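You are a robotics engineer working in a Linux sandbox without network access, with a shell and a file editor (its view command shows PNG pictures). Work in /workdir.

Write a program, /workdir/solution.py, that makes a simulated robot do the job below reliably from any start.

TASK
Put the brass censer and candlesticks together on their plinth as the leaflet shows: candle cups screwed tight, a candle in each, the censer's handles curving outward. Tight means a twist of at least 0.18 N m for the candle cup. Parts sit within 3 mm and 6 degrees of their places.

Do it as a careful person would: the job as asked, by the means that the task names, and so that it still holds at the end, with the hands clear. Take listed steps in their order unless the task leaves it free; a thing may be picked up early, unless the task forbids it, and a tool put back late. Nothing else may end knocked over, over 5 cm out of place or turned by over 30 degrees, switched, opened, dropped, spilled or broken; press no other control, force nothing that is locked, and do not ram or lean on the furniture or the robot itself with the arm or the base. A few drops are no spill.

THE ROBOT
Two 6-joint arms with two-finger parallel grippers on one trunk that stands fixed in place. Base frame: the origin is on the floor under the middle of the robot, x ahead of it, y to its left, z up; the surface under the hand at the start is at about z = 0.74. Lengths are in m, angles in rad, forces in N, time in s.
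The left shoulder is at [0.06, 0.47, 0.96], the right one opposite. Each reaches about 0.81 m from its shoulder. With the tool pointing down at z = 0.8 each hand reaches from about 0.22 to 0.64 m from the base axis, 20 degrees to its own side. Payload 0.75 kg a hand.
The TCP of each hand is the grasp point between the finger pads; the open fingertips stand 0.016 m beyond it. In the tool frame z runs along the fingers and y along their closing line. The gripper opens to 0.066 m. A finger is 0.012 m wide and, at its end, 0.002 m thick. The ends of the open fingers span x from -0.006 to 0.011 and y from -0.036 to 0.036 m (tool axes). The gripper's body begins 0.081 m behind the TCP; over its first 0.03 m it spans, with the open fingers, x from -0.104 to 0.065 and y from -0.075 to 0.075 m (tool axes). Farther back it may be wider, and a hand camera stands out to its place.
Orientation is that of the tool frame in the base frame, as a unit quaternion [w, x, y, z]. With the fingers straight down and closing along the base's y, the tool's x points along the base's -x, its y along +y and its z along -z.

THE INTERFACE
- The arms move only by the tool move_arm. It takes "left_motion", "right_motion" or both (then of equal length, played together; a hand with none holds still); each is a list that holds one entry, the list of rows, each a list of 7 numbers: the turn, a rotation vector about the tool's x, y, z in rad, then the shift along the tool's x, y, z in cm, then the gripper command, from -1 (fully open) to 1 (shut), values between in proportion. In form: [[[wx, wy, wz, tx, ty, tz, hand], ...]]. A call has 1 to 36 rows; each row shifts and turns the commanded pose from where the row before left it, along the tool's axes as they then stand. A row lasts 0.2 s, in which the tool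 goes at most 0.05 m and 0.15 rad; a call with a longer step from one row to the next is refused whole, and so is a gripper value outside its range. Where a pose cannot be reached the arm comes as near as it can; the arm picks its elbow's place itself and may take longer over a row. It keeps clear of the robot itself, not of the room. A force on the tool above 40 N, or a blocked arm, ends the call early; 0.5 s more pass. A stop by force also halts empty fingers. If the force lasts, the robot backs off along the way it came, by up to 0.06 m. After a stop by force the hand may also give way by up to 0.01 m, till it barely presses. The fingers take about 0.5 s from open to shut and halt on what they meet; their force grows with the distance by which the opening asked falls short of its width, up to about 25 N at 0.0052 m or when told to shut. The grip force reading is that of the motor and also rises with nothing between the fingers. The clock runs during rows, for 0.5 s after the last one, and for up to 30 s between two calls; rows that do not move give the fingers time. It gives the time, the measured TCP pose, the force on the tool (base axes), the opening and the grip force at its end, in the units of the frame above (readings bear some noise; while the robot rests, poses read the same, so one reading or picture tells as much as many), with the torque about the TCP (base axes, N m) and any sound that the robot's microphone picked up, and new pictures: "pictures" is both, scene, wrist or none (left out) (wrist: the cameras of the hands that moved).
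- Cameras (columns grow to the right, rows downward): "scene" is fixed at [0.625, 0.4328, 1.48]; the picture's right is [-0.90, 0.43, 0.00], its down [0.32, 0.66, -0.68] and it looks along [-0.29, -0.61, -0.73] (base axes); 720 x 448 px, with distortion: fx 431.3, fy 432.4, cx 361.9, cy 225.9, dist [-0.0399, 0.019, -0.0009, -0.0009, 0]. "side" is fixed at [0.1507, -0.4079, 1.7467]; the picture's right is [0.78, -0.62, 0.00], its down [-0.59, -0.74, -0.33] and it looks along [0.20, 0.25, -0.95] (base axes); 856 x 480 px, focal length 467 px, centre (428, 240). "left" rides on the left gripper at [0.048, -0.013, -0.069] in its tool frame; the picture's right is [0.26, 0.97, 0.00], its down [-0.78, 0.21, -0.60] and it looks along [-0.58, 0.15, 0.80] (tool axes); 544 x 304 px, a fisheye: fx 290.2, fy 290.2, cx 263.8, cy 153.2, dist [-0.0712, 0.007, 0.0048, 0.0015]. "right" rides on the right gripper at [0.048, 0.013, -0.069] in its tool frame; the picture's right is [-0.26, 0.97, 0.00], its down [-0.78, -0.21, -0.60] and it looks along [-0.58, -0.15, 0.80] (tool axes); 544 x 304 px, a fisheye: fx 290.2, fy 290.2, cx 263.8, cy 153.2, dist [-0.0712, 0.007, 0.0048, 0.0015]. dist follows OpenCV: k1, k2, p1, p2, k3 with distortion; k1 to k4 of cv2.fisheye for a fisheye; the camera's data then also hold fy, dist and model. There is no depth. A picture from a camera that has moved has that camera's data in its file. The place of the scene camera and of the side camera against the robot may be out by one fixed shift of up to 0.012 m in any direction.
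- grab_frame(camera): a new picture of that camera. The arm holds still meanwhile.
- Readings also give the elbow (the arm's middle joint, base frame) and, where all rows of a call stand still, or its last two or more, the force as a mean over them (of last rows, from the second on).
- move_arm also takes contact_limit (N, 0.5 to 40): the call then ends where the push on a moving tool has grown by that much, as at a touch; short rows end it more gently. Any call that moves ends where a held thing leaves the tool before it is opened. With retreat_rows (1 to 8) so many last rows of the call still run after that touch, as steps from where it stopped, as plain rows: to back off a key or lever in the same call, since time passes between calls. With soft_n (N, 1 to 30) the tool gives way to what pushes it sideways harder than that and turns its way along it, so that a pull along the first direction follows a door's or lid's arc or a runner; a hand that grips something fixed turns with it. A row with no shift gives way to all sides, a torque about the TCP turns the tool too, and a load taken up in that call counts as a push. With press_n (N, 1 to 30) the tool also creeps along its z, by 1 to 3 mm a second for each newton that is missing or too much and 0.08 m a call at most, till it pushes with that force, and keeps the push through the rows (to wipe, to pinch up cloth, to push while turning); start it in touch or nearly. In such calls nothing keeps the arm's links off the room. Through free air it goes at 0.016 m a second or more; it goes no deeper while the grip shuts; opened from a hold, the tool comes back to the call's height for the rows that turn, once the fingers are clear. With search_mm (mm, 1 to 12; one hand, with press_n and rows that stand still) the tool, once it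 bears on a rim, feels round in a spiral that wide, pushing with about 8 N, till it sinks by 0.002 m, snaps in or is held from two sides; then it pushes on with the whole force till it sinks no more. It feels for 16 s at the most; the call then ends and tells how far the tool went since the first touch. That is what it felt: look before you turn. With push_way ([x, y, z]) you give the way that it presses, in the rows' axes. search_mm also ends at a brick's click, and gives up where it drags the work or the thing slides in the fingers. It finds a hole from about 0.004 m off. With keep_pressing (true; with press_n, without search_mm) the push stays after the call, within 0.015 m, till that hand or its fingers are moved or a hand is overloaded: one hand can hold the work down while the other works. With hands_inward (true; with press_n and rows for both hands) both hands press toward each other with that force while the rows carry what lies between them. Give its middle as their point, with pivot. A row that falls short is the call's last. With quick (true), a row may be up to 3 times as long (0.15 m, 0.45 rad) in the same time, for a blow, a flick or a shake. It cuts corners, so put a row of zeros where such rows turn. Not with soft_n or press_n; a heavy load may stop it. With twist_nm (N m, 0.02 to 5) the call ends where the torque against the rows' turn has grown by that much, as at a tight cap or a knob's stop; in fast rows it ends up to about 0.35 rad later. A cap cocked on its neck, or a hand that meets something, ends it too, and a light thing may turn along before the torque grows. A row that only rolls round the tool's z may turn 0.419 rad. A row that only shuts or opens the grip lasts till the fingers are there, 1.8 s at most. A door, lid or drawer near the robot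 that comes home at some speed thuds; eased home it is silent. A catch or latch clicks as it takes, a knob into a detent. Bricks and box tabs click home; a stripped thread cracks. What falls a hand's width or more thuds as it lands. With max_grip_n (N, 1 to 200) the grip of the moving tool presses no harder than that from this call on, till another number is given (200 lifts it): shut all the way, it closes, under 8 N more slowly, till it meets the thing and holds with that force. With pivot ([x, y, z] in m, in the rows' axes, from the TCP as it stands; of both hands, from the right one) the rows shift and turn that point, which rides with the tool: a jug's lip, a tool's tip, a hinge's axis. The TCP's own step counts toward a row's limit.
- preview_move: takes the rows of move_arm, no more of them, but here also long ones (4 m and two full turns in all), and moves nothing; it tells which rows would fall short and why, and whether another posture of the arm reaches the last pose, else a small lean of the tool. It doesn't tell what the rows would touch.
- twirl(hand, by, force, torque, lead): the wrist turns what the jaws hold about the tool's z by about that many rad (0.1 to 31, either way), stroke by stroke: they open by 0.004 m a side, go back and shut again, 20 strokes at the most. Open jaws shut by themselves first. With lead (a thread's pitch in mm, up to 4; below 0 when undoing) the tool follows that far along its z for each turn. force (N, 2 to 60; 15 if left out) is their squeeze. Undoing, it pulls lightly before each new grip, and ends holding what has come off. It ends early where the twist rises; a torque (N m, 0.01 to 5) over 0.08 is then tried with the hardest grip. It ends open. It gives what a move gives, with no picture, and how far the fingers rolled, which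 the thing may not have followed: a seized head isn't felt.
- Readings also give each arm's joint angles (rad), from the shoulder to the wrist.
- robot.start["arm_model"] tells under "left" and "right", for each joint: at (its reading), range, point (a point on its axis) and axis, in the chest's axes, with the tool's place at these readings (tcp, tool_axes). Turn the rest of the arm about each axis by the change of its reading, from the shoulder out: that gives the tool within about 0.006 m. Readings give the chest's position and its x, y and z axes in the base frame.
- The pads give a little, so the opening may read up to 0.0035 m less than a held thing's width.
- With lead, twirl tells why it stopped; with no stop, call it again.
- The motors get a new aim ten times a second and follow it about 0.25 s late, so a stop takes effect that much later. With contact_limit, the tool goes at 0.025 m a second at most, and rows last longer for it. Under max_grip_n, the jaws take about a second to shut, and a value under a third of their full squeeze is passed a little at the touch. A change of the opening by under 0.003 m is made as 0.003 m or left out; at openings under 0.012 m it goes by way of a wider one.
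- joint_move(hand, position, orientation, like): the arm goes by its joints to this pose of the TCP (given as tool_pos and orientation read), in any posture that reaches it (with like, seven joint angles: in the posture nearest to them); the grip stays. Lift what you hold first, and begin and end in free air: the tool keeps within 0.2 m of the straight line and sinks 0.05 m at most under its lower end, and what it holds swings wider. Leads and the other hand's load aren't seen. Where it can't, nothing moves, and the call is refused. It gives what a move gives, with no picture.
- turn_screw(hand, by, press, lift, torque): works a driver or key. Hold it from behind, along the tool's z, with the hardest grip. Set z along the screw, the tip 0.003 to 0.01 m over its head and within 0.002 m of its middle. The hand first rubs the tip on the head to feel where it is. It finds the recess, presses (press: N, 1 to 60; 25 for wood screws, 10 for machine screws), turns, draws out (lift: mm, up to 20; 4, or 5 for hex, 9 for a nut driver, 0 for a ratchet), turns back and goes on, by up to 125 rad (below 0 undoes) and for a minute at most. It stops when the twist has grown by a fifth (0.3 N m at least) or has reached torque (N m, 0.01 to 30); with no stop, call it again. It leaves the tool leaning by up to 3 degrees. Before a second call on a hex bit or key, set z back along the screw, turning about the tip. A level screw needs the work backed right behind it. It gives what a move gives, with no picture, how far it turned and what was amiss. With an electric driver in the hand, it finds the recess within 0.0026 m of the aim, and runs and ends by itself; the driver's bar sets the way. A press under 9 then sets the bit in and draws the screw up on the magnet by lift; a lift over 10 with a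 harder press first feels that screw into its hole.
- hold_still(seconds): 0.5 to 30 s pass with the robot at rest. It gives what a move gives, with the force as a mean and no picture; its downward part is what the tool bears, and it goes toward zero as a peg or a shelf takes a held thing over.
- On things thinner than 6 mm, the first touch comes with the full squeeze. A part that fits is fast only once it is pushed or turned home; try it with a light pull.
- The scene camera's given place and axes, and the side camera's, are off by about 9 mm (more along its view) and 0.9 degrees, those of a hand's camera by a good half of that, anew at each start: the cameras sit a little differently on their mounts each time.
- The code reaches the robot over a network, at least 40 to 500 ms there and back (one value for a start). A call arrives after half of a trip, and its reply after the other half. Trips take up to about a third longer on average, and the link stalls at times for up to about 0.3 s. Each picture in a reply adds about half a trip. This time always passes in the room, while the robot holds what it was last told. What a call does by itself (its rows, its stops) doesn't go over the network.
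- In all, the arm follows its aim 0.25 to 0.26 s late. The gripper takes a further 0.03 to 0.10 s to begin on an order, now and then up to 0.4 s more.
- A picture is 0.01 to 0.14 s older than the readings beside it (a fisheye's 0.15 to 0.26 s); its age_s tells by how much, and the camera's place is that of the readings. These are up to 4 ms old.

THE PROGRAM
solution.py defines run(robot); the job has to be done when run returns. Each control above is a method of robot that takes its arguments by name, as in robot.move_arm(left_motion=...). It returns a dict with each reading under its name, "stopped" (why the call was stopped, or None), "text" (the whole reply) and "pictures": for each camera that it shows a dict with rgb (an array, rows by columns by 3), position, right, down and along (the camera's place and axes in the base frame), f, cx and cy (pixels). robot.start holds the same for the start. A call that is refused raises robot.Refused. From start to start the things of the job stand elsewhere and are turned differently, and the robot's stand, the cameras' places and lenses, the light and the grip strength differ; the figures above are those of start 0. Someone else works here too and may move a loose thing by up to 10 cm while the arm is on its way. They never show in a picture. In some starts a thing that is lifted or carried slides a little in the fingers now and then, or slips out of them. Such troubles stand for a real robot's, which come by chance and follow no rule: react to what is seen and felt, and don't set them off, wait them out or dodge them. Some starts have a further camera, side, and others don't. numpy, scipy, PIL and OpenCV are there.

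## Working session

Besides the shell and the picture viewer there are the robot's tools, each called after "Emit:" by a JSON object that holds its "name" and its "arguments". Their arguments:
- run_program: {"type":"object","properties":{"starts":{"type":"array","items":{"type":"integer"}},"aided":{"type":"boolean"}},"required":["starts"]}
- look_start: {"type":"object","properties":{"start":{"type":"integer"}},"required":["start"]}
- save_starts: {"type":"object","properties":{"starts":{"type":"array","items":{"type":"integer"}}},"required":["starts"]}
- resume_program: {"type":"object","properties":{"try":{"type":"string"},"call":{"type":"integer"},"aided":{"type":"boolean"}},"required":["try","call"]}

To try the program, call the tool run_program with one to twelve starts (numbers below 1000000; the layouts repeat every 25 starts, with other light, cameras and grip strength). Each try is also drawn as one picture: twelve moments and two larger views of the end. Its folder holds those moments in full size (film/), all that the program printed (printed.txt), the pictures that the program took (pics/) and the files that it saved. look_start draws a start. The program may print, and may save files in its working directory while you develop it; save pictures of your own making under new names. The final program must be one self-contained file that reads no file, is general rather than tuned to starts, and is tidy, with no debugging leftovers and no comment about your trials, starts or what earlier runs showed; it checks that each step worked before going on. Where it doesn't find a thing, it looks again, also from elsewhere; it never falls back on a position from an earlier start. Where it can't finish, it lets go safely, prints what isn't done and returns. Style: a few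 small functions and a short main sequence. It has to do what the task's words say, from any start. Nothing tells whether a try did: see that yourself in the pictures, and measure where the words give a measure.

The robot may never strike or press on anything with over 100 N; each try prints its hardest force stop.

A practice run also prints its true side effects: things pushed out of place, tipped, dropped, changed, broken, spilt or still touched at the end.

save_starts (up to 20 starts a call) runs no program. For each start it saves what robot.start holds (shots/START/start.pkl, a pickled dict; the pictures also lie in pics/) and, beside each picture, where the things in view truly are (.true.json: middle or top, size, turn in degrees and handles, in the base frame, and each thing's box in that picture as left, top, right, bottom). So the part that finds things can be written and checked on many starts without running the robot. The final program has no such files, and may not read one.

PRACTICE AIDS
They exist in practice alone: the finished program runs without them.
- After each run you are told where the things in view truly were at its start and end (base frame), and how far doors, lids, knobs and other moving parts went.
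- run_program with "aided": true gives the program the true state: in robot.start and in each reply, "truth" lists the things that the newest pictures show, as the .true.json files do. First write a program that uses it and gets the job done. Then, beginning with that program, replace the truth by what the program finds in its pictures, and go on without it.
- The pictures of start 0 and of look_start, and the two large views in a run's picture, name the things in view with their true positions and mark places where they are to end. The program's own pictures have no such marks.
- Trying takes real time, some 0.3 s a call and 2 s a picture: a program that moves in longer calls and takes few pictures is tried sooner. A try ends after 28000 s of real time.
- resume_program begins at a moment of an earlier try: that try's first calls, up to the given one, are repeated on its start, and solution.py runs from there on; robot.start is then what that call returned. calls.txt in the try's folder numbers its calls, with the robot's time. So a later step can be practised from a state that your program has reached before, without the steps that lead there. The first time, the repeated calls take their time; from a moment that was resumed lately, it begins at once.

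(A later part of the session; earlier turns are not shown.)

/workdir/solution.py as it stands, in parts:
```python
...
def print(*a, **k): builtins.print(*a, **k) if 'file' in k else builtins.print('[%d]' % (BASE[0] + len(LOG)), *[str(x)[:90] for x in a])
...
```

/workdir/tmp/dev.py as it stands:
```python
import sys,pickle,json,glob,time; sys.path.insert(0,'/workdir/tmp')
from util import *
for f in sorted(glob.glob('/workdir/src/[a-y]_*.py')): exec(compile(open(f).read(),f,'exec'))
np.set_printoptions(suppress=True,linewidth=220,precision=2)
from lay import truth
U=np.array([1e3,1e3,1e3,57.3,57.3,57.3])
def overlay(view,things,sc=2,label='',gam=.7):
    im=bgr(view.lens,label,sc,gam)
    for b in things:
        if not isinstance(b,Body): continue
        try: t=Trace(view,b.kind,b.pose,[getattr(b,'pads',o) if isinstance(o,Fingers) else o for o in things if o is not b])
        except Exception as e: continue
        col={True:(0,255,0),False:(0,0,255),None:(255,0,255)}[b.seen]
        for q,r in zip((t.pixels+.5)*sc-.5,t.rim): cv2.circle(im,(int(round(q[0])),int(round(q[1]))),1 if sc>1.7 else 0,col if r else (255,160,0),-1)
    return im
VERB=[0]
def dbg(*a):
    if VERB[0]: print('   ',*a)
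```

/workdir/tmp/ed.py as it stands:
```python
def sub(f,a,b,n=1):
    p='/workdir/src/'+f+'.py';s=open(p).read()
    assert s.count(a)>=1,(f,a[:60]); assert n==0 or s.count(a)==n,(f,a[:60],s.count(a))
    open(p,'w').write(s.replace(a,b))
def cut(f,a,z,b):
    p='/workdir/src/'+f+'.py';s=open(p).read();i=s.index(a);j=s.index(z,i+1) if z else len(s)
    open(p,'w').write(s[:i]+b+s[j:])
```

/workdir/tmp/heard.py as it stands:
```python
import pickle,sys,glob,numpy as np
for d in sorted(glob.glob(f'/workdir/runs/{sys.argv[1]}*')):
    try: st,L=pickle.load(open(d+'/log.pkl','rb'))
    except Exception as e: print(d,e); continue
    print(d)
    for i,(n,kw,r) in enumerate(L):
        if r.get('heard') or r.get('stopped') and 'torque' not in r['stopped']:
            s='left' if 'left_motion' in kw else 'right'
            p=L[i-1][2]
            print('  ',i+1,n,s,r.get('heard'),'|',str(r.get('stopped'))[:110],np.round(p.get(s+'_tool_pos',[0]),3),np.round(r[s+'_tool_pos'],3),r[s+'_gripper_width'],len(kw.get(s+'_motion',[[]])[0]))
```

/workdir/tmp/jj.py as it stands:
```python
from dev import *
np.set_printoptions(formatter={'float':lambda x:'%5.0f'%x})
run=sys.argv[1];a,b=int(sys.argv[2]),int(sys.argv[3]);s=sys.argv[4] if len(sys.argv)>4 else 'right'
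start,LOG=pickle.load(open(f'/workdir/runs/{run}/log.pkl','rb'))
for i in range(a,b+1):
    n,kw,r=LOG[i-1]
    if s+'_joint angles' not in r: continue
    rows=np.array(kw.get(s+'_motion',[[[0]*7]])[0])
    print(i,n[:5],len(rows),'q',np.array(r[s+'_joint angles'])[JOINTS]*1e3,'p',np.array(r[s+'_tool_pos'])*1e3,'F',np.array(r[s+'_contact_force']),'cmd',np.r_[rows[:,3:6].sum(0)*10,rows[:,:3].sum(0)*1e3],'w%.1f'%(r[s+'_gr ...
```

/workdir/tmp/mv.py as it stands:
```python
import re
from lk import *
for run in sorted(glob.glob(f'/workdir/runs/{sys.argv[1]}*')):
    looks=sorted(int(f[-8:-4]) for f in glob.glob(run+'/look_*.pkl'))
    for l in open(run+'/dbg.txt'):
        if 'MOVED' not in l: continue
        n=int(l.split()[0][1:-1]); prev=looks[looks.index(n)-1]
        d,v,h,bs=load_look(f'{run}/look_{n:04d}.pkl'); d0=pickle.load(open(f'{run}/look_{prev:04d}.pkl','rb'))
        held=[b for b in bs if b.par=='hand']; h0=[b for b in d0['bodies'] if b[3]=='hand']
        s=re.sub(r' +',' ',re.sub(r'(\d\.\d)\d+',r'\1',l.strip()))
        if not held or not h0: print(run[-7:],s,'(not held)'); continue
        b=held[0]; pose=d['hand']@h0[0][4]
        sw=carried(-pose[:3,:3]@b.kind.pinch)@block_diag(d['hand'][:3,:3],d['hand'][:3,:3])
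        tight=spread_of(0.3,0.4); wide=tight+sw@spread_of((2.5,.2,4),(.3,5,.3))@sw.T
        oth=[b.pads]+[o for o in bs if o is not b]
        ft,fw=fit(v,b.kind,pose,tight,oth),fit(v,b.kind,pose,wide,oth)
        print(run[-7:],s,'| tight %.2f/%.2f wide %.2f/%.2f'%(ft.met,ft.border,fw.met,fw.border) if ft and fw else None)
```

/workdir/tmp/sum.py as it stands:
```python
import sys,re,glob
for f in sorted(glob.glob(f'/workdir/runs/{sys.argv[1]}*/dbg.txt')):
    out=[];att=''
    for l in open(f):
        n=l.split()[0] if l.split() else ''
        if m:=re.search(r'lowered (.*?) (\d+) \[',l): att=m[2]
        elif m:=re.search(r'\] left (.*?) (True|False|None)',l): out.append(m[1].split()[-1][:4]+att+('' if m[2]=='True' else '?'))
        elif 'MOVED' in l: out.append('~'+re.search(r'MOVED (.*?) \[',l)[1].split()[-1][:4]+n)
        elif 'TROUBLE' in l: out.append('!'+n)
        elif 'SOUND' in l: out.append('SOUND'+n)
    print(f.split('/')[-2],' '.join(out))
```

```bash
cd /workdir; python -m pyflakes solution.py 2>&1 | head; python - <<'E'
import ast,builtins
src=open('/workdir/solution.py').read();t=ast.parse(src)
names={n.id for n in ast.walk(t) if isinstance(n,ast.Name) and isinstance(n.ctx,ast.Store)}|{n.name for n in ast.walk(t) if isinstance(n,(ast.FunctionDef,ast.ClassDef,ast.ExceptHandler))}|{a.arg for n in ast.walk(t) if isinstance(n,ast.arguments) for a in n.args+n.kwonlyargs+[x for x in (n.vararg,n.kwarg) if x]}|{(a.asname or a.name) for n in ast.walk(t) if isinstance(n,(ast.Import,ast.ImportFrom)) for a in n.names}
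print({n.id for n in ast.walk(t) if isinstance(n,ast.Name)}-names-set(dir(builtins)))
E
```

```text
python3.13: No module named pyflakes
set()
```

Emit:
{"name": "run_program", "arguments": {"starts": [102,104,105,106,107,108,109,111,112,113,114,115]}}

```text
start 102: the program ran to its end; ended at 712 s after 389 calls; force stops 0; side effects: none; picture: runs/020_start102/film.png
truly, at the start (base frame, m): rosewood plinth middle [0.437, -0.199, 0.753], turned -98.0 degrees; candlestick foot middle [0.325, 0.165, 0.796], turned -90.0 degrees; candlestick stem middle [0.5, 0.19, 0.772], turned -90.0 degrees; drip pan middle [0.408, 0.165, 0.75], turned -90.0 degrees; red candle middle [0.548, 0.14, 0.777], turned -90.0 degrees; candlestick foot middle [0.325, 0.055, 0.796], turned -90.0 degrees; candlestick stem middle [0.5, 0.03, 0.772], turned -90.0 degrees; drip pan middle [0.408, 0.055, 0.75], turned -90.0 degrees; red candle middle [0.548, 0.08, 0.777], turned -90.0 degrees; censer pedestal middle [0.346, -0.469, 0.767], turned -77.0 degrees; censer bowl middle [0.391, -0.556, 0.769], turned -85.0 degrees; censer handle middle [0.402, -0.454, 0.776], turned -85.0 degrees; censer handle middle [0.462, -0.449, 0.776], turned -85.0 degrees; censer lid middle [0.493, -0.561, 0.765], turned 90.0 degrees; lotus bud finial middle [0.296, -0.526, 0.76], turned -36.0 degrees; candle cup middle [0.485, 0.135, 0.758], turned -90.0 degrees
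truly, at the end (base frame, m): rosewood plinth middle [0.436, -0.199, 0.753], turned -98.0 degrees; candlestick foot middle [0.325, 0.165, 0.796], turned -90.0 degrees; candlestick stem middle [0.5, 0.19, 0.772], turned -90.0 degrees; drip pan middle [0.408, 0.165, 0.75], turned -90.0 degrees; red candle middle [0.548, 0.14, 0.777], turned -90.0 degrees; candlestick foot middle [0.325, 0.055, 0.796], turned -90.0 degrees; candlestick stem middle [0.5, 0.03, 0.772], turned -90.0 degrees; drip pan middle [0.408, 0.055, 0.75], turned -90.0 degrees; red candle middle [0.548, 0.08, 0.777], turned -90.0 degrees; censer pedestal middle [0.436, -0.2, 0.783], turned -98.0 degrees; censer bowl middle [0.435, -0.2, 0.819], turned -97.0 degrees; censer handle middle [0.442, -0.153, 0.844], turned 83.0 degrees; censer handle middle [0.464, -0.472, 0.757], turned 93.0 degrees; censer lid middle [0.493, -0.561, 0.765], turned 90.0 degrees; lotus bud finial middle [0.295, -0.526, 0.76], turned -36.0 degrees; candle cup middle [0.485, 0.135, 0.758], turned -90.0 degrees
[261] the handle has left the fingers
[303] the handle is not between the fingers
[344] the handle is not between the fingers
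[384] the handle is not between the fingers
[389] Not done: handle, lid, finial, candlestick foot, stem, drip pan, candle cup, candle
[389] real 593 s, cpu 27 s, calls 389

start 104: the program ran to its end; ended at 3558 s after 2106 calls; force stops 0; side effects: none; picture: runs/020_start104/film.png
truly, at the start (base frame, m): rosewood plinth middle [0.458, -0.183, 0.753], turned -28.0 degrees; candlestick foot middle [0.325, 0.165, 0.796], turned -90.0 degrees; candlestick stem middle [0.5, 0.19, 0.772], turned -90.0 degrees; drip pan middle [0.408, 0.165, 0.75], turned -90.0 degrees; red candle middle [0.548, 0.14, 0.777], turned -90.0 degrees; candlestick foot middle [0.325, 0.055, 0.796], turned -90.0 degrees; candlestick stem middle [0.5, 0.03, 0.772], turned -90.0 degrees; drip pan middle [0.408, 0.055, 0.75], turned -90.0 degrees; red candle middle [0.548, 0.08, 0.777], turned -90.0 degrees; censer pedestal middle [0.322, -0.459, 0.767], turned -93.0 degrees; censer bowl middle [0.387, -0.558, 0.769], turned -93.0 degrees; censer handle middle [0.412, -0.457, 0.776], turned -93.0 degrees; censer handle middle [0.472, -0.46, 0.776], turned -93.0 degrees; censer lid middle [0.512, -0.597, 0.765], turned 31.0 degrees; lotus bud finial middle [0.324, -0.616, 0.76], turned 75.0 degrees; candle cup middle [0.485, 0.135, 0.758], turned -90.0 degrees
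truly, at the end (base frame, m): rosewood plinth middle [0.458, -0.183, 0.753], turned -29.0 degrees; candlestick foot middle [0.557, -0.237, 0.812], turned -119.0 degrees; candlestick stem middle [0.557, -0.236, 0.815], turned 9.0 degrees; drip pan middle [0.557, -0.236, 0.849], turned -44.0 degrees; red candle middle [0.557, -0.237, 0.898], turned -89.0 degrees; candlestick foot middle [0.36, -0.13, 0.812], turned -119.0 degrees; candlestick stem middle [0.361, -0.13, 0.815], turned 160.0 degrees; drip pan middle [0.36, -0.13, 0.849], turned -15.0 degrees; red candle middle [0.361, -0.129, 0.898], turned 1.0 degrees; censer pedestal middle [0.458, -0.184, 0.783], turned -29.0 degrees; censer bowl middle [0.458, -0.184, 0.819], turned -31.0 degrees; censer handle middle [0.417, -0.159, 0.844], turned 149.0 degrees; censer handle middle [0.499, -0.209, 0.844], turned -31.0 degrees; censer lid middle [0.458, -0.185, 0.859], turned 76.0 degrees; lotus bud finial middle [0.458, -0.185, 0.885], turned 130.0 degrees; candle cup middle [0.557, -0.237, 0.867], turned -50.0 degrees
[219] the bowl has left the fingers
[735] the candlestick foot does not sit in its place
[1847] the right arm was stopped in row 35 (right hand): the held thing left the tool; the comman
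[2106] real 4291 s, cpu 118 s, calls 2106

start 105: the program ran to its end; ended at 2822 s after 1552 calls; force stops 0; side effects: none; picture: runs/020_start105/film.png
truly, at the start (base frame, m): rosewood plinth middle [0.404, -0.206, 0.753], turned -57.0 degrees; candlestick foot middle [0.275, 0.165, 0.796], turned -90.0 degrees; candlestick stem middle [0.45, 0.19, 0.772], turned -90.0 degrees; drip pan middle [0.358, 0.165, 0.75], turned -90.0 degrees; red candle middle [0.498, 0.14, 0.777], turned -90.0 degrees; candlestick foot middle [0.275, 0.055, 0.796], turned -90.0 degrees; candlestick stem middle [0.45, 0.03, 0.772], turned -90.0 degrees; drip pan middle [0.358, 0.055, 0.75], turned -90.0 degrees; red candle middle [0.498, 0.08, 0.777], turned -90.0 degrees; censer pedestal middle [0.28, -0.455, 0.767], turned -90.0 degrees; censer bowl middle [0.35, -0.55, 0.769], turned -90.0 degrees; censer handle middle [0.37, -0.448, 0.776], turned -90.0 degrees; censer handle middle [0.43, -0.448, 0.776], turned -90.0 degrees; censer lid middle [0.456, -0.598, 0.765], turned 119.0 degrees; lotus bud finial middle [0.272, -0.609, 0.76], turned 63.0 degrees; candle cup middle [0.435, 0.135, 0.758], turned -90.0 degrees
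truly, at the end (base frame, m): rosewood plinth middle [0.404, -0.206, 0.753], turned -57.0 degrees; candlestick foot middle [0.464, -0.3, 0.812], turned -148.0 degrees; candlestick stem middle [0.464, -0.3, 0.815], turned -112.0 degrees; drip pan middle [0.464, -0.3, 0.849], turned 165.0 degrees; red candle middle [0.464, -0.3, 0.898], turned -147.0 degrees; candlestick foot middle [0.343, -0.112, 0.812], turned -58.0 degrees; candlestick stem middle [0.343, -0.112, 0.815], turned -172.0 degrees; drip pan middle [0.343, -0.112, 0.849], turned -73.0 degrees; red candle middle [0.342, -0.112, 0.898], turned -13.0 degrees; censer pedestal middle [0.403, -0.206, 0.783], turned -57.0 degrees; censer bowl middle [0.403, -0.206, 0.819], turned -59.0 degrees; censer handle middle [0.378, -0.165, 0.844], turned 121.0 degrees; censer handle middle [0.427, -0.247, 0.844], turned -59.0 degrees; censer lid middle [0.402, -0.206, 0.859], turned 166.0 degrees; lotus bud finial middle [0.402, -0.207, 0.885], turned 126.0 degrees; candle cup middle [0.464, -0.3, 0.867], turned 177.0 degrees
[1552] real 3499 s, cpu 90 s, calls 1552

start 106: the program ran to its end; ended at 2955 s after 1768 calls; force stops 0; side effects: none; picture: runs/020_start106/film.png
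truly, at the start (base frame, m): rosewood plinth middle [0.377, -0.181, 0.753], turned 77.0 degrees; candlestick foot middle [0.32, 0.183, 0.796], turned -91.0 degrees; candlestick stem middle [0.496, 0.205, 0.772], turned -91.0 degrees; drip pan middle [0.403, 0.182, 0.75], turned -91.0 degrees; red candle middle [0.543, 0.155, 0.777], turned -91.0 degrees; candlestick foot middle [0.319, 0.073, 0.796], turned -91.0 degrees; candlestick stem middle [0.494, 0.046, 0.772], turned -91.0 degrees; drip pan middle [0.402, 0.072, 0.75], turned -91.0 degrees; red candle middle [0.542, 0.095, 0.777], turned -91.0 degrees; censer pedestal middle [0.323, -0.501, 0.767], turned -112.0 degrees; censer bowl middle [0.4, -0.55, 0.769], turned -90.0 degrees; censer handle middle [0.42, -0.448, 0.776], turned -90.0 degrees; censer handle middle [0.48, -0.448, 0.776], turned -90.0 degrees; censer lid middle [0.484, -0.55, 0.765], turned 135.0 degrees; lotus bud finial middle [0.52, -0.45, 0.76], turned 155.0 degrees; candle cup middle [0.48, 0.15, 0.758], turned -91.0 degrees
truly, at the end (base frame, m): rosewood plinth middle [0.377, -0.181, 0.753], turned 77.0 degrees; candlestick foot middle [0.352, -0.29, 0.812], turned 166.0 degrees; candlestick stem middle [0.351, -0.29, 0.815], turned -113.0 degrees; drip pan middle [0.351, -0.29, 0.849], turned -179.0 degrees; red candle middle [0.351, -0.29, 0.898], turned 165.0 degrees; candlestick foot middle [0.403, -0.072, 0.812], turned -104.0 degrees; candlestick stem middle [0.404, -0.071, 0.815], turned 147.0 degrees; drip pan middle [0.403, -0.071, 0.849], turned -151.0 degrees; red candle middle [0.403, -0.072, 0.898], turned -132.0 degrees; censer pedestal middle [0.377, -0.181, 0.783], turned -103.0 degrees; censer bowl middle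 [0.377, -0.181, 0.819], turned -103.0 degrees; censer handle middle [0.387, -0.134, 0.844], turned 77.0 degrees; censer handle middle [0.366, -0.227, 0.844], turned -103.0 degrees; censer lid middle [0.377, -0.182, 0.859], turned -164.0 degrees; lotus bud finial middle [0.377, -0.182, 0.885], turned -144.0 degrees; candle cup middle [0.352, -0.29, 0.867], turned 145.0 degrees
[840] the drip pan has left the fingers
[1015] the drip pan has left the fingers
[1768] real 3688 s, cpu 109 s, calls 1768

start 107: the program ran to its end; ended at 3191 s after 1693 calls; force stops 0; side effects: none; picture: runs/020_start107/film.png
truly, at the start (base frame, m): rosewood plinth middle [0.437, -0.264, 0.753], turned 83.0 degrees; candlestick foot middle [0.275, 0.115, 0.796], turned -90.0 degrees; candlestick stem middle [0.45, 0.14, 0.772], turned -90.0 degrees; drip pan middle [0.358, 0.115, 0.75], turned -90.0 degrees; red candle middle [0.498, 0.09, 0.777], turned -90.0 degrees; candlestick foot middle [0.275, 0.005, 0.796], turned -90.0 degrees; candlestick stem middle [0.45, -0.02, 0.772], turned -90.0 degrees; drip pan middle [0.358, 0.005, 0.75], turned -90.0 degrees; red candle middle [0.498, 0.03, 0.777], turned -90.0 degrees; censer pedestal middle [0.28, -0.505, 0.767], turned -90.0 degrees; censer bowl middle [0.391, -0.652, 0.769], turned 2.0 degrees; censer handle middle [0.37, -0.498, 0.776], turned -90.0 degrees; censer handle middle [0.43, -0.498, 0.776], turned -90.0 degrees; censer lid middle [0.466, -0.564, 0.765], turned -134.0 degrees; lotus bud finial middle [0.294, -0.601, 0.76], turned -178.0 degrees; candle cup middle [0.435, 0.085, 0.758], turned -90.0 degrees
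truly, at the end (base frame, m): rosewood plinth middle [0.437, -0.264, 0.753], turned 83.0 degrees; candlestick foot middle [0.424, -0.375, 0.812], turned 172.0 degrees; candlestick stem middle [0.423, -0.375, 0.815], turned -45.0 degrees; drip pan middle [0.424, -0.375, 0.849], turned -129.0 degrees; red candle middle [0.424, -0.376, 0.898], turned -142.0 degrees; candlestick foot middle [0.45, -0.153, 0.812], turned -98.0 degrees; candlestick stem middle [0.449, -0.152, 0.815], turned 135.0 degrees; drip pan middle [0.449, -0.152, 0.849], turned -99.0 degrees; red candle middle [0.45, -0.153, 0.898], turned -128.0 degrees; censer pedestal middle [0.436, -0.264, 0.783], turned -97.0 degrees; censer bowl middle [0.436, -0.264, 0.819], turned 81.0 degrees; censer handle middle [0.443, -0.217, 0.844], turned 81.0 degrees; censer handle middle [0.429, -0.311, 0.844], turned -99.0 degrees; censer lid middle [0.435, -0.264, 0.859], turned -79.0 degrees; lotus bud finial middle [0.435, -0.264, 0.885], turned -111.0 degrees; candle cup middle [0.424, -0.375, 0.867], turned 137.0 degrees
[1020] the drip pan is not where it was
[1318] the right arm was stopped in row 17 (right hand): the held thing left the tool; the comman
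[1693] real 3764 s, cpu 95 s, calls 1693

start 108: the program ran to its end; ended at 2831 s after 1688 calls; force stops 0; side effects: none; picture: runs/020_start108/film.png
truly, at the start (base frame, m): rosewood plinth middle [0.417, -0.262, 0.753], turned -45.0 degrees; candlestick foot middle [0.275, 0.115, 0.796], turned -90.0 degrees; candlestick stem middle [0.45, 0.14, 0.772], turned -90.0 degrees; drip pan middle [0.358, 0.115, 0.75], turned -90.0 degrees; red candle middle [0.498, 0.09, 0.777], turned -90.0 degrees; candlestick foot middle [0.275, 0.005, 0.796], turned -90.0 degrees; candlestick stem middle [0.45, -0.02, 0.772], turned -90.0 degrees; drip pan middle [0.358, 0.005, 0.75], turned -90.0 degrees; red candle middle [0.498, 0.03, 0.777], turned -90.0 degrees; censer pedestal middle [0.28, -0.505, 0.767], turned -90.0 degrees; censer bowl middle [0.337, -0.63, 0.769], turned 88.0 degrees; censer handle middle [0.37, -0.498, 0.776], turned -90.0 degrees; censer handle middle [0.43, -0.498, 0.776], turned -90.0 degrees; censer lid middle [0.441, -0.631, 0.765], turned 93.0 degrees; lotus bud finial middle [0.253, -0.652, 0.76], turned -80.0 degrees; candle cup middle [0.435, 0.085, 0.758], turned -90.0 degrees
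truly, at the end (base frame, m): rosewood plinth middle [0.418, -0.261, 0.753], turned -45.0 degrees; candlestick foot middle [0.497, -0.34, 0.812], turned -136.0 degrees; candlestick stem middle [0.497, -0.339, 0.815], turned 5.0 degrees; drip pan middle [0.497, -0.339, 0.849], turned -168.0 degrees; red candle middle [0.496, -0.34, 0.898], turned -166.0 degrees; candlestick foot middle [0.338, -0.182, 0.812], turned -45.0 degrees; candlestick stem middle [0.338, -0.182, 0.815], turned -128.0 degrees; drip pan middle [0.338, -0.182, 0.849], turned -62.0 degrees; red candle middle [0.338, -0.182, 0.898], turned -134.0 degrees; censer pedestal middle [0.418, -0.261, 0.783], turned -45.0 degrees; censer bowl middle [0.418, -0.262, 0.819], turned 135.0 degrees; censer handle middle [0.384, -0.228, 0.844], turned 135.0 degrees; censer handle middle [0.451, -0.296, 0.844], turned -45.0 degrees; censer lid middle [0.417, -0.262, 0.859], turned 136.0 degrees; lotus bud finial middle [0.417, -0.263, 0.885], turned -5.0 degrees; candle cup middle [0.497, -0.34, 0.867], turned 166.0 degrees
[1688] real 3591 s, cpu 94 s, calls 1688

start 109: the program ran to its end; ended at 3085 s after 1860 calls; force stops 0; side effects: none; picture: runs/020_start109/film.png
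truly, at the start (base frame, m): rosewood plinth middle [0.419, -0.194, 0.753], turned -132.0 degrees; candlestick foot middle [0.317, 0.171, 0.796], turned -89.0 degrees; candlestick stem middle [0.492, 0.198, 0.772], turned -89.0 degrees; drip pan middle [0.4, 0.172, 0.75], turned -89.0 degrees; red candle middle [0.541, 0.149, 0.777], turned -89.0 degrees; candlestick foot middle [0.319, 0.061, 0.796], turned -89.0 degrees; candlestick stem middle [0.494, 0.039, 0.772], turned -89.0 degrees; drip pan middle [0.402, 0.062, 0.75], turned -89.0 degrees; red candle middle [0.541, 0.089, 0.777], turned -89.0 degrees; censer pedestal middle [0.341, -0.453, 0.767], turned -85.0 degrees; censer bowl middle [0.385, -0.551, 0.769], turned -89.0 degrees; censer handle middle [0.404, -0.449, 0.776], turned -89.0 degrees; censer handle middle [0.464, -0.448, 0.776], turned -89.0 degrees; censer lid middle [0.466, -0.568, 0.765], turned -139.0 degrees; lotus bud finial middle [0.318, -0.619, 0.76], turned -54.0 degrees; candle cup middle [0.478, 0.143, 0.758], turned -89.0 degrees
truly, at the end (base frame, m): rosewood plinth middle [0.42, -0.193, 0.753], turned -132.0 degrees; candlestick foot middle [0.345, -0.276, 0.812], turned 47.0 degrees; candlestick stem middle [0.344, -0.276, 0.815], turned -140.0 degrees; drip pan middle [0.344, -0.276, 0.849], turned -144.0 degrees; red candle middle [0.345, -0.276, 0.898], turned -163.0 degrees; candlestick foot middle [0.494, -0.11, 0.812], turned 137.0 degrees; candlestick stem middle [0.494, -0.109, 0.815], turned 121.0 degrees; drip pan middle [0.494, -0.109, 0.849], turned -162.0 degrees; red candle middle [0.494, -0.11, 0.898], turned -57.0 degrees; censer pedestal middle [0.42, -0.194, 0.783], turned -132.0 degrees; censer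 bowl middle [0.42, -0.194, 0.819], turned 48.0 degrees; censer handle middle [0.388, -0.229, 0.844], turned -132.0 degrees; censer handle middle [0.452, -0.159, 0.844], turned 48.0 degrees; censer lid middle [0.419, -0.194, 0.859], turned -93.0 degrees; lotus bud finial middle [0.42, -0.194, 0.885], turned -3.0 degrees; candle cup middle [0.345, -0.276, 0.867], turned -178.0 degrees
[1437] the right arm was stopped in row 13 (right hand): the held thing left the tool; the comman
[1860] real 3813 s, cpu 104 s, calls 1860

start 111: the program ran to its end; ended at 4548 s after 2349 calls; force stops 0; side effects: none; picture: runs/020_start111/film.png
truly, at the start (base frame, m): rosewood plinth middle [0.347, -0.254, 0.753], turned 84.0 degrees; candlestick foot middle [0.275, 0.115, 0.796], turned -90.0 degrees; candlestick stem middle [0.45, 0.14, 0.772], turned -90.0 degrees; drip pan middle [0.358, 0.115, 0.75], turned -90.0 degrees; red candle middle [0.498, 0.09, 0.777], turned -90.0 degrees; candlestick foot middle [0.275, 0.005, 0.796], turned -90.0 degrees; candlestick stem middle [0.45, -0.02, 0.772], turned -90.0 degrees; drip pan middle [0.358, 0.005, 0.75], turned -90.0 degrees; red candle middle [0.498, 0.03, 0.777], turned -90.0 degrees; censer pedestal middle [0.272, -0.515, 0.767], turned -91.0 degrees; censer bowl middle [0.34, -0.611, 0.769], turned -91.0 degrees; censer handle middle [0.362, -0.51, 0.776], turned -91.0 degrees; censer handle middle [0.422, -0.511, 0.776], turned -91.0 degrees; censer lid middle [0.466, -0.593, 0.765], turned -53.0 degrees; lotus bud finial middle [0.277, -0.615, 0.76], turned -82.0 degrees; candle cup middle [0.435, 0.085, 0.758], turned -90.0 degrees
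truly, at the end (base frame, m): rosewood plinth middle [0.346, -0.253, 0.753], turned 84.0 degrees; candlestick foot middle [0.333, -0.365, 0.812], turned 174.0 degrees; candlestick stem middle [0.333, -0.365, 0.815], turned -14.0 degrees; drip pan middle [0.333, -0.365, 0.849], turned -111.0 degrees; red candle middle [0.333, -0.365, 0.898], turned -142.0 degrees; candlestick foot middle [0.358, -0.142, 0.812], turned -97.0 degrees; candlestick stem middle [0.358, -0.142, 0.815], turned -135.0 degrees; drip pan middle [0.358, -0.142, 0.849], turned -95.0 degrees; red candle middle [0.358, -0.142, 0.898], turned -97.0 degrees; censer pedestal middle [0.345, -0.254, 0.783], turned -96.0 degrees; censer bowl middle [0.345, -0.253, 0.819], turned -96.0 degrees; censer handle middle [0.35, -0.206, 0.844], turned 84.0 degrees; censer handle middle [0.339, -0.301, 0.844], turned -96.0 degrees; censer lid middle [0.344, -0.253, 0.859], turned -5.0 degrees; lotus bud finial middle [0.344, -0.254, 0.885], turned -13.0 degrees; candle cup middle [0.333, -0.365, 0.867], turned -174.0 degrees
[1539] the candle cup does not go in
[1754] the candle cup does not go in
[2137] the handle is no longer in its place
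[2160] the finial is no longer in its place
[2251] cannot find the finial
[2346] cannot find the finial
[2349] Not done: finial
[2349] real 5362 s, cpu 132 s, calls 2349

start 112: the program ran to its end; ended at 2964 s after 1608 calls; force stops 0; side effects: none; picture: runs/020_start112/film.png
truly, at the start (base frame, m): rosewood plinth middle [0.478, -0.214, 0.753], turned -71.0 degrees; candlestick foot middle [0.326, 0.185, 0.796], turned -93.0 degrees; candlestick stem middle [0.502, 0.2, 0.772], turned -93.0 degrees; drip pan middle [0.409, 0.181, 0.75], turned -93.0 degrees; red candle middle [0.547, 0.148, 0.777], turned -93.0 degrees; candlestick foot middle [0.32, 0.076, 0.796], turned -93.0 degrees; candlestick stem middle [0.493, 0.041, 0.772], turned -93.0 degrees; drip pan middle [0.403, 0.071, 0.75], turned -93.0 degrees; red candle middle [0.544, 0.088, 0.777], turned -93.0 degrees; censer pedestal middle [0.315, -0.516, 0.767], turned 174.0 degrees; censer bowl middle [0.394, -0.618, 0.769], turned -166.0 degrees; censer handle middle [0.415, -0.467, 0.776], turned -85.0 degrees; censer handle middle [0.474, -0.462, 0.776], turned -85.0 degrees; censer lid middle [0.524, -0.486, 0.765], turned 178.0 degrees; lotus bud finial middle [0.518, -0.621, 0.76], turned 14.0 degrees; candle cup middle [0.484, 0.146, 0.758], turned -93.0 degrees
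truly, at the end (base frame, m): rosewood plinth middle [0.479, -0.213, 0.753], turned -71.0 degrees; candlestick foot middle [0.515, -0.319, 0.812], turned -162.0 degrees; candlestick stem middle [0.515, -0.32, 0.815], turned -80.0 degrees; drip pan middle [0.515, -0.32, 0.849], turned 143.0 degrees; red candle middle [0.515, -0.32, 0.898], turned -82.0 degrees; candlestick foot middle [0.442, -0.107, 0.812], turned -72.0 degrees; candlestick stem middle [0.442, -0.107, 0.815], turned -179.0 degrees; drip pan middle [0.442, -0.107, 0.849], turned -134.0 degrees; red candle middle [0.443, -0.107, 0.898], turned -146.0 degrees; censer pedestal middle [0.478, -0.213, 0.783], turned -71.0 degrees; censer bowl middle [0.478, -0.213, 0.819], turned -72.0 degrees; censer handle middle [0.463, -0.168, 0.844], turned 108.0 degrees; censer handle middle [0.493, -0.259, 0.844], turned -72.0 degrees; censer lid middle [0.477, -0.214, 0.859], turned -161.0 degrees; lotus bud finial middle [0.477, -0.214, 0.885], turned 77.0 degrees; candle cup middle [0.515, -0.319, 0.867], turned -177.0 degrees
[869] the drip pan is not where it was
[1377] the right arm was stopped in row 19 (right hand): the held thing left the tool; the comman
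[1608] real 3431 s, cpu 96 s, calls 1608

start 113: the program ran to its end; ended at 3404 s after 1800 calls; force stops 0; side effects: none; picture: runs/020_start113/film.png
truly, at the start (base frame, m): rosewood plinth middle [0.431, -0.175, 0.753], turned -10.0 degrees; candlestick foot middle [0.325, 0.165, 0.796], turned -90.0 degrees; candlestick stem middle [0.5, 0.19, 0.772], turned -90.0 degrees; drip pan middle [0.408, 0.165, 0.75], turned -90.0 degrees; red candle middle [0.548, 0.14, 0.777], turned -90.0 degrees; candlestick foot middle [0.325, 0.055, 0.796], turned -90.0 degrees; candlestick stem middle [0.5, 0.03, 0.772], turned -90.0 degrees; drip pan middle [0.408, 0.055, 0.75], turned -90.0 degrees; red candle middle [0.548, 0.08, 0.777], turned -90.0 degrees; censer pedestal middle [0.297, -0.459, 0.767], turned 116.0 degrees; censer bowl middle [0.402, -0.586, 0.769], turned -72.0 degrees; censer handle middle [0.402, -0.452, 0.776], turned -87.0 degrees; censer handle middle [0.462, -0.449, 0.776], turned -87.0 degrees; censer lid middle [0.492, -0.549, 0.765], turned -87.0 degrees; lotus bud finial middle [0.291, -0.558, 0.76], turned -138.0 degrees; candle cup middle [0.485, 0.135, 0.758], turned -90.0 degrees
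truly, at the end (base frame, m): rosewood plinth middle [0.431, -0.175, 0.753], turned -10.0 degrees; candlestick foot middle [0.541, -0.194, 0.812], turned -101.0 degrees; candlestick stem middle [0.541, -0.194, 0.815], turned 25.0 degrees; drip pan middle [0.541, -0.194, 0.849], turned -116.0 degrees; red candle middle [0.541, -0.194, 0.898], turned -88.0 degrees; candlestick foot middle [0.32, -0.156, 0.812], turned -100.0 degrees; candlestick stem middle [0.32, -0.157, 0.815], turned -93.0 degrees; drip pan middle [0.32, -0.157, 0.849], turned -101.0 degrees; red candle middle [0.321, -0.157, 0.898], turned 94.0 degrees; censer pedestal middle [0.431, -0.175, 0.783], turned 170.0 degrees; censer bowl middle [0.43, -0.175, 0.819], turned -10.0 degrees; censer handle middle [0.383, -0.167, 0.844], turned 170.0 degrees; censer handle middle [0.477, -0.183, 0.844], turned -10.0 degrees; censer lid middle [0.431, -0.176, 0.859], turned -37.0 degrees; lotus bud finial middle [0.431, -0.175, 0.885], turned -87.0 degrees; candle cup middle [0.541, -0.194, 0.867], turned 158.0 degrees
[1548] the right arm was stopped in row 25 (right hand): the held thing left the tool; the comman
[1800] real 4049 s, cpu 98 s, calls 1800

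start 114: the program ran to its end; ended at 3227 s after 1930 calls; force stops 0; side effects: none; picture: runs/020_start114/film.png
truly, at the start (base frame, m): rosewood plinth middle [0.468, -0.211, 0.753], turned -149.0 degrees; candlestick foot middle [0.325, 0.165, 0.796], turned -90.0 degrees; candlestick stem middle [0.5, 0.19, 0.772], turned -90.0 degrees; drip pan middle [0.408, 0.165, 0.75], turned -90.0 degrees; red candle middle [0.548, 0.14, 0.777], turned -90.0 degrees; candlestick foot middle [0.325, 0.055, 0.796], turned -90.0 degrees; candlestick stem middle [0.5, 0.03, 0.772], turned -90.0 degrees; drip pan middle [0.408, 0.055, 0.75], turned -90.0 degrees; red candle middle [0.548, 0.08, 0.777], turned -90.0 degrees; censer pedestal middle [0.33, -0.455, 0.767], turned -90.0 degrees; censer bowl middle [0.4, -0.55, 0.769], turned -90.0 degrees; censer handle middle [0.42, -0.448, 0.776], turned -90.0 degrees; censer handle middle [0.48, -0.448, 0.776], turned -90.0 degrees; censer lid middle [0.492, -0.524, 0.765], turned -157.0 degrees; lotus bud finial middle [0.307, -0.6, 0.76], turned 9.0 degrees; candle cup middle [0.485, 0.135, 0.758], turned -90.0 degrees
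truly, at the end (base frame, m): rosewood plinth middle [0.468, -0.211, 0.753], turned -149.0 degrees; candlestick foot middle [0.373, -0.269, 0.812], turned 30.0 degrees; candlestick stem middle [0.373, -0.269, 0.815], turned -97.0 degrees; drip pan middle [0.373, -0.269, 0.849], turned -135.0 degrees; red candle middle [0.373, -0.269, 0.898], turned -45.0 degrees; candlestick foot middle [0.564, -0.153, 0.812], turned -59.0 degrees; candlestick stem middle [0.564, -0.153, 0.815], turned -89.0 degrees; drip pan middle [0.564, -0.153, 0.849], turned -133.0 degrees; red candle middle [0.564, -0.153, 0.9], turned -135.0 degrees; censer pedestal middle [0.468, -0.21, 0.783], turned -149.0 degrees; censer bowl middle [0.469, -0.211, 0.819], turned 31.0 degrees; censer handle middle [0.428, -0.236, 0.844], turned -149.0 degrees; censer handle middle [0.51, -0.186, 0.844], turned 31.0 degrees; censer lid middle [0.469, -0.211, 0.859], turned -109.0 degrees; lotus bud finial middle [0.469, -0.211, 0.885], turned 60.0 degrees; candle cup middle [0.373, -0.269, 0.867], turned -172.0 degrees
[323] the finial is not where it was
[1930] real 3928 s, cpu 109 s, calls 1930

start 115: the program ran to its end; ended at 3925 s after 1898 calls; force stops 0; side effects: none; picture: runs/020_start115/film.png
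truly, at the start (base frame, m): rosewood plinth middle [0.438, -0.189, 0.753], turned 98.0 degrees; candlestick foot middle [0.318, 0.175, 0.796], turned -90.0 degrees; candlestick stem middle [0.493, 0.201, 0.772], turned -90.0 degrees; drip pan middle [0.401, 0.176, 0.75], turned -90.0 degrees; red candle middle [0.542, 0.151, 0.777], turned -90.0 degrees; candlestick foot middle [0.319, 0.065, 0.796], turned -90.0 degrees; candlestick stem middle [0.494, 0.041, 0.772], turned -90.0 degrees; drip pan middle [0.402, 0.066, 0.75], turned -90.0 degrees; red candle middle [0.542, 0.091, 0.777], turned -90.0 degrees; censer pedestal middle [0.335, -0.465, 0.767], turned -108.0 degrees; censer bowl middle [0.395, -0.598, 0.769], turned 11.0 degrees; censer handle middle [0.405, -0.451, 0.776], turned -91.0 degrees; censer handle middle [0.465, -0.451, 0.776], turned -91.0 degrees; censer lid middle [0.505, -0.561, 0.765], turned 94.0 degrees; lotus bud finial middle [0.313, -0.559, 0.76], turned 135.0 degrees; candle cup middle [0.479, 0.146, 0.758], turned -90.0 degrees
truly, at the end (base frame, m): rosewood plinth middle [0.438, -0.189, 0.753], turned 98.0 degrees; candlestick foot middle [0.455, -0.299, 0.812], turned -172.0 degrees; candlestick stem middle [0.455, -0.3, 0.815], turned -67.0 degrees; drip pan middle [0.455, -0.3, 0.849], turned -98.0 degrees; red candle middle [0.455, -0.3, 0.898], turned -155.0 degrees; candlestick foot middle [0.422, -0.078, 0.812], turned -82.0 degrees; candlestick stem middle [0.422, -0.078, 0.815], turned -166.0 degrees; drip pan middle [0.422, -0.078, 0.849], turned -113.0 degrees; red candle middle [0.422, -0.077, 0.898], turned -110.0 degrees; censer pedestal middle [0.438, -0.188, 0.783], turned -82.0 degrees; censer bowl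 middle [0.438, -0.188, 0.819], turned 96.0 degrees; censer handle middle [0.433, -0.141, 0.844], turned 96.0 degrees; censer handle middle [0.443, -0.236, 0.844], turned -84.0 degrees; censer lid middle [0.437, -0.189, 0.859], turned 157.0 degrees; lotus bud finial middle [0.437, -0.189, 0.885], turned -176.0 degrees; candle cup middle [0.455, -0.299, 0.867], turned -170.0 degrees
[1268] the drip pan does not go in
[1898] real 4573 s, cpu 107 s, calls 1898
```

```bash
cd /workdir; cp solution.py tmp/sol_020.py; cp -r src tmp/src_020; python tmp/sum.py 020 | sed 's/020_start//'; for s in 104 105 107 109 113; do echo == $s; grep -h "stroke.*True\|firm\|TROUBLE\|ASTRAY\|REFUSED\|SOUND\|left candle cup" runs/020_start$s/dbg.txt | sed -E 's/ +/ /g; s/\[ /[/g; s/([0-9]\.[0-9])[0-9]+/\1/g' | cut -c1-70; done
```

```text
102 pede0 bowl0 hand0 ![261] ~hand[293] ![303] ~hand[335] ~hand[337] ![344] ~hand[376] ~hand[380] ![384]
104 pede3 ![219] bowl0 hand1 hand1 lid1 fini0? foot2 foot6 ![735] foot4 stem4 stem3 pan13 pan0 cup1 ![1847] cup0 cand0 cand0
105 pede0 bowl0 hand0 hand0 lid0 fini0? foot0 foot2 stem1 stem1 pan1 pan3 cup4 cup0 cand0 cand1
106 pede0 bowl0 hand0 hand0 lid0 fini0? foot1 foot0 stem1 stem1 ![840] pan4 ![1015] pan5 cup0 cup2 cand2 cand0
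107 pede1 bowl0 hand0 hand0 lid0 fini0? foot0 foot0 stem7 stem1 pan3 ![1020] pan1 ![1318] cup2 cup0 cand0 cand0
108 pede1 bowl0 hand0 hand0 lid0 fini0? foot5 foot0 stem6 stem1 pan2 ~pan[1065] pan0 cup0? cup3? cand0 cand0
109 pede2 bowl0 hand0 hand0 lid0 fini2? foot0 foot0 stem7 stem0 pan1 pan9 ![1437] cup3 cup0 cand0 cand1
111 pede2 bowl0 hand0 hand0 lid0 fini0? foot0 foot0 stem1 stem5 pan2 pan6 cup1 ![1539] ![1754] cup5? cand0 cand0 ![2137] hand0 ![2160] ![2251] ![2346]
112 pede2 bowl0 hand1 hand0 lid0 fini0? foot0 foot0 stem1 stem0 ![869] pan3 pan0 cup0? ![1377] cup0 cand0 cand0
113 pede8 bowl0 hand0 hand1 lid0 fini0? foot0 foot0 stem1 stem0 pan0 pan11 cup0 ![1548] cup0? cand0 cand0
114 pede0 bowl0 hand0 hand0 lid0 ![323] fini0? foot0 foot4 stem0 stem1 pan2 pan13 cup0 cup0 cand1 cand1
115 pede3 bowl0 hand0 hand0 lid0 fini0? foot0 foot1 stem0 stem2 pan3 ![1268] pan1 cup0 cup3 cand0 cand0
== 104
[219] TROUBLE the bowl has left the fingers
[735] TROUBLE the candlestick foot does not sit in its place
[1517] plan left candle cup pitch 14 strain 2.0
[1669] stroke 81% turns True -11 25.1 [0.8 0.4 1.5 -0.0 1.1 2.0] [1.2 
[1679] firm True 22 -15 102 24.3
[1684] left candle cup True [1.5 -0.1 -3.6] 0.1
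[1684] plan left candle cup pitch 7 strain 1.8
[1847] TROUBLE the right arm was stopped in row 35 (right hand): the h
[1865] stroke 3% turns True -14 24.5 [0.4 0.7 0.9 0.0 1.4 0.4] [0.5 0.
[1879] firm False 22 23 381 24.5
[1887] stroke 1% turns True -10 25.3 [0.4 0.7 0.9 0.0 1.4 -2.9] [0.9 0
[1895] firm True 21 -4 7 25.3
[1900] left candle cup True [1.4 0.1 -3.7] 0.4
== 105
[994] plan left candle cup pitch 0 strain 1.3
[1170] stroke 83% turns True -22 24.5 [0.9 0.4 1.5 -0.0 1.1 2.1] [1.3 
[1180] firm True 22 -9 117 24.3
[1185] left candle cup True [1.2 1.0 -3.0] 0.9
[1185] plan left candle cup pitch 0 strain 0.0
[1316] stroke 85% turns True -14 24.5 [0.4 0.3 1.6 -0.0 1.0 2.3] [0.5 
[1326] firm True 22 0 300 24.7
[1331] left candle cup True [1.7 0.3 -3.6] 0.7
== 107
[1020] TROUBLE the drip pan is not where it was
[1139] plan left candle cup pitch 7 strain 1.4
[1292] stroke 83% turns True -26 24.9 [0.7 0.6 1.2 -0.1 1.2 2.1] [1.9 
[1306] firm False 22 28 375 24.4
[1318] TROUBLE the right arm was stopped in row 17 (right hand): the h
[1335] stroke 1% turns True -18 25.5 [0.7 0.5 1.3 -0.0 1.2 -0.9] [1.4 
[1345] firm True 22 -14 370 24.4
[1350] left candle cup True [1.6 -0.8 -2.8 ] 0.2
[1350] plan left candle cup pitch 0 strain 0.1
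[1481] stroke 85% turns True -22 24.4 [0.2 0.2 1.9 -0.0 1. 2.2] [-0.6 
[1495] firm True 22 -8 180 24.4
[1500] left candle cup True [1.2 0.3 -2.6] 1.3
== 109
[93] ASTRAY [0. -24.5 63. 2. -33.9 0. ]
[1239] plan left candle cup pitch 0 strain 1.4
[1437] TROUBLE the right arm was stopped in row 13 (right hand): the h
[1456] stroke 2% turns True -17 25.5 [0.7 0.8 0.7 -0.0 1.5 0.4] [0.0 1
[1466] firm False 22 5 388 24.7
[1478] stroke 1% turns True -3 25.1 [0.7 0.9 0.7 -0.0 1.5 -2.9] [-0.2 
[1487] firm True 21 -4 11 25.3
[1492] left candle cup True [1.0 -0.2 -3.4] 0.8
[1492] plan left candle cup pitch 0 strain 0.0
[1627] stroke 86% turns True -20 24.5 [0.6 0.1 1.9 -0.0 1.0 2.3] [-1.3
[1639] firm True 22 -5 246 24.7
[1644] left candle cup True [1.2 -0.2 -3.5] 0.4
== 113
[520] ASTRAY [0. -49.3 100. 0. -56.0 4.9]
[1178] plan left candle cup pitch 0 strain 0.8
[1324] stroke 3% turns True -15 24.7 [0.8 0.4 1.6 0.1 1.2 -2.8] [1.0 0
[1332] firm True 22 -4 118 24.7
[1337] left candle cup True [1.5 0.0 -3.0] 0.2
[1337] plan left candle cup pitch 0 strain 0.1
[1548] TROUBLE the right arm was stopped in row 25 (right hand): the h
[1568] stroke 2% turns True -17 24.7 [0.4 0.8 0.8 0.0 1.4 0.1] [0.3 -0
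[1577] firm True 22 0 66 24.7
[1584] left candle cup None [0.8 -0.0 -3.7] 0.8
```

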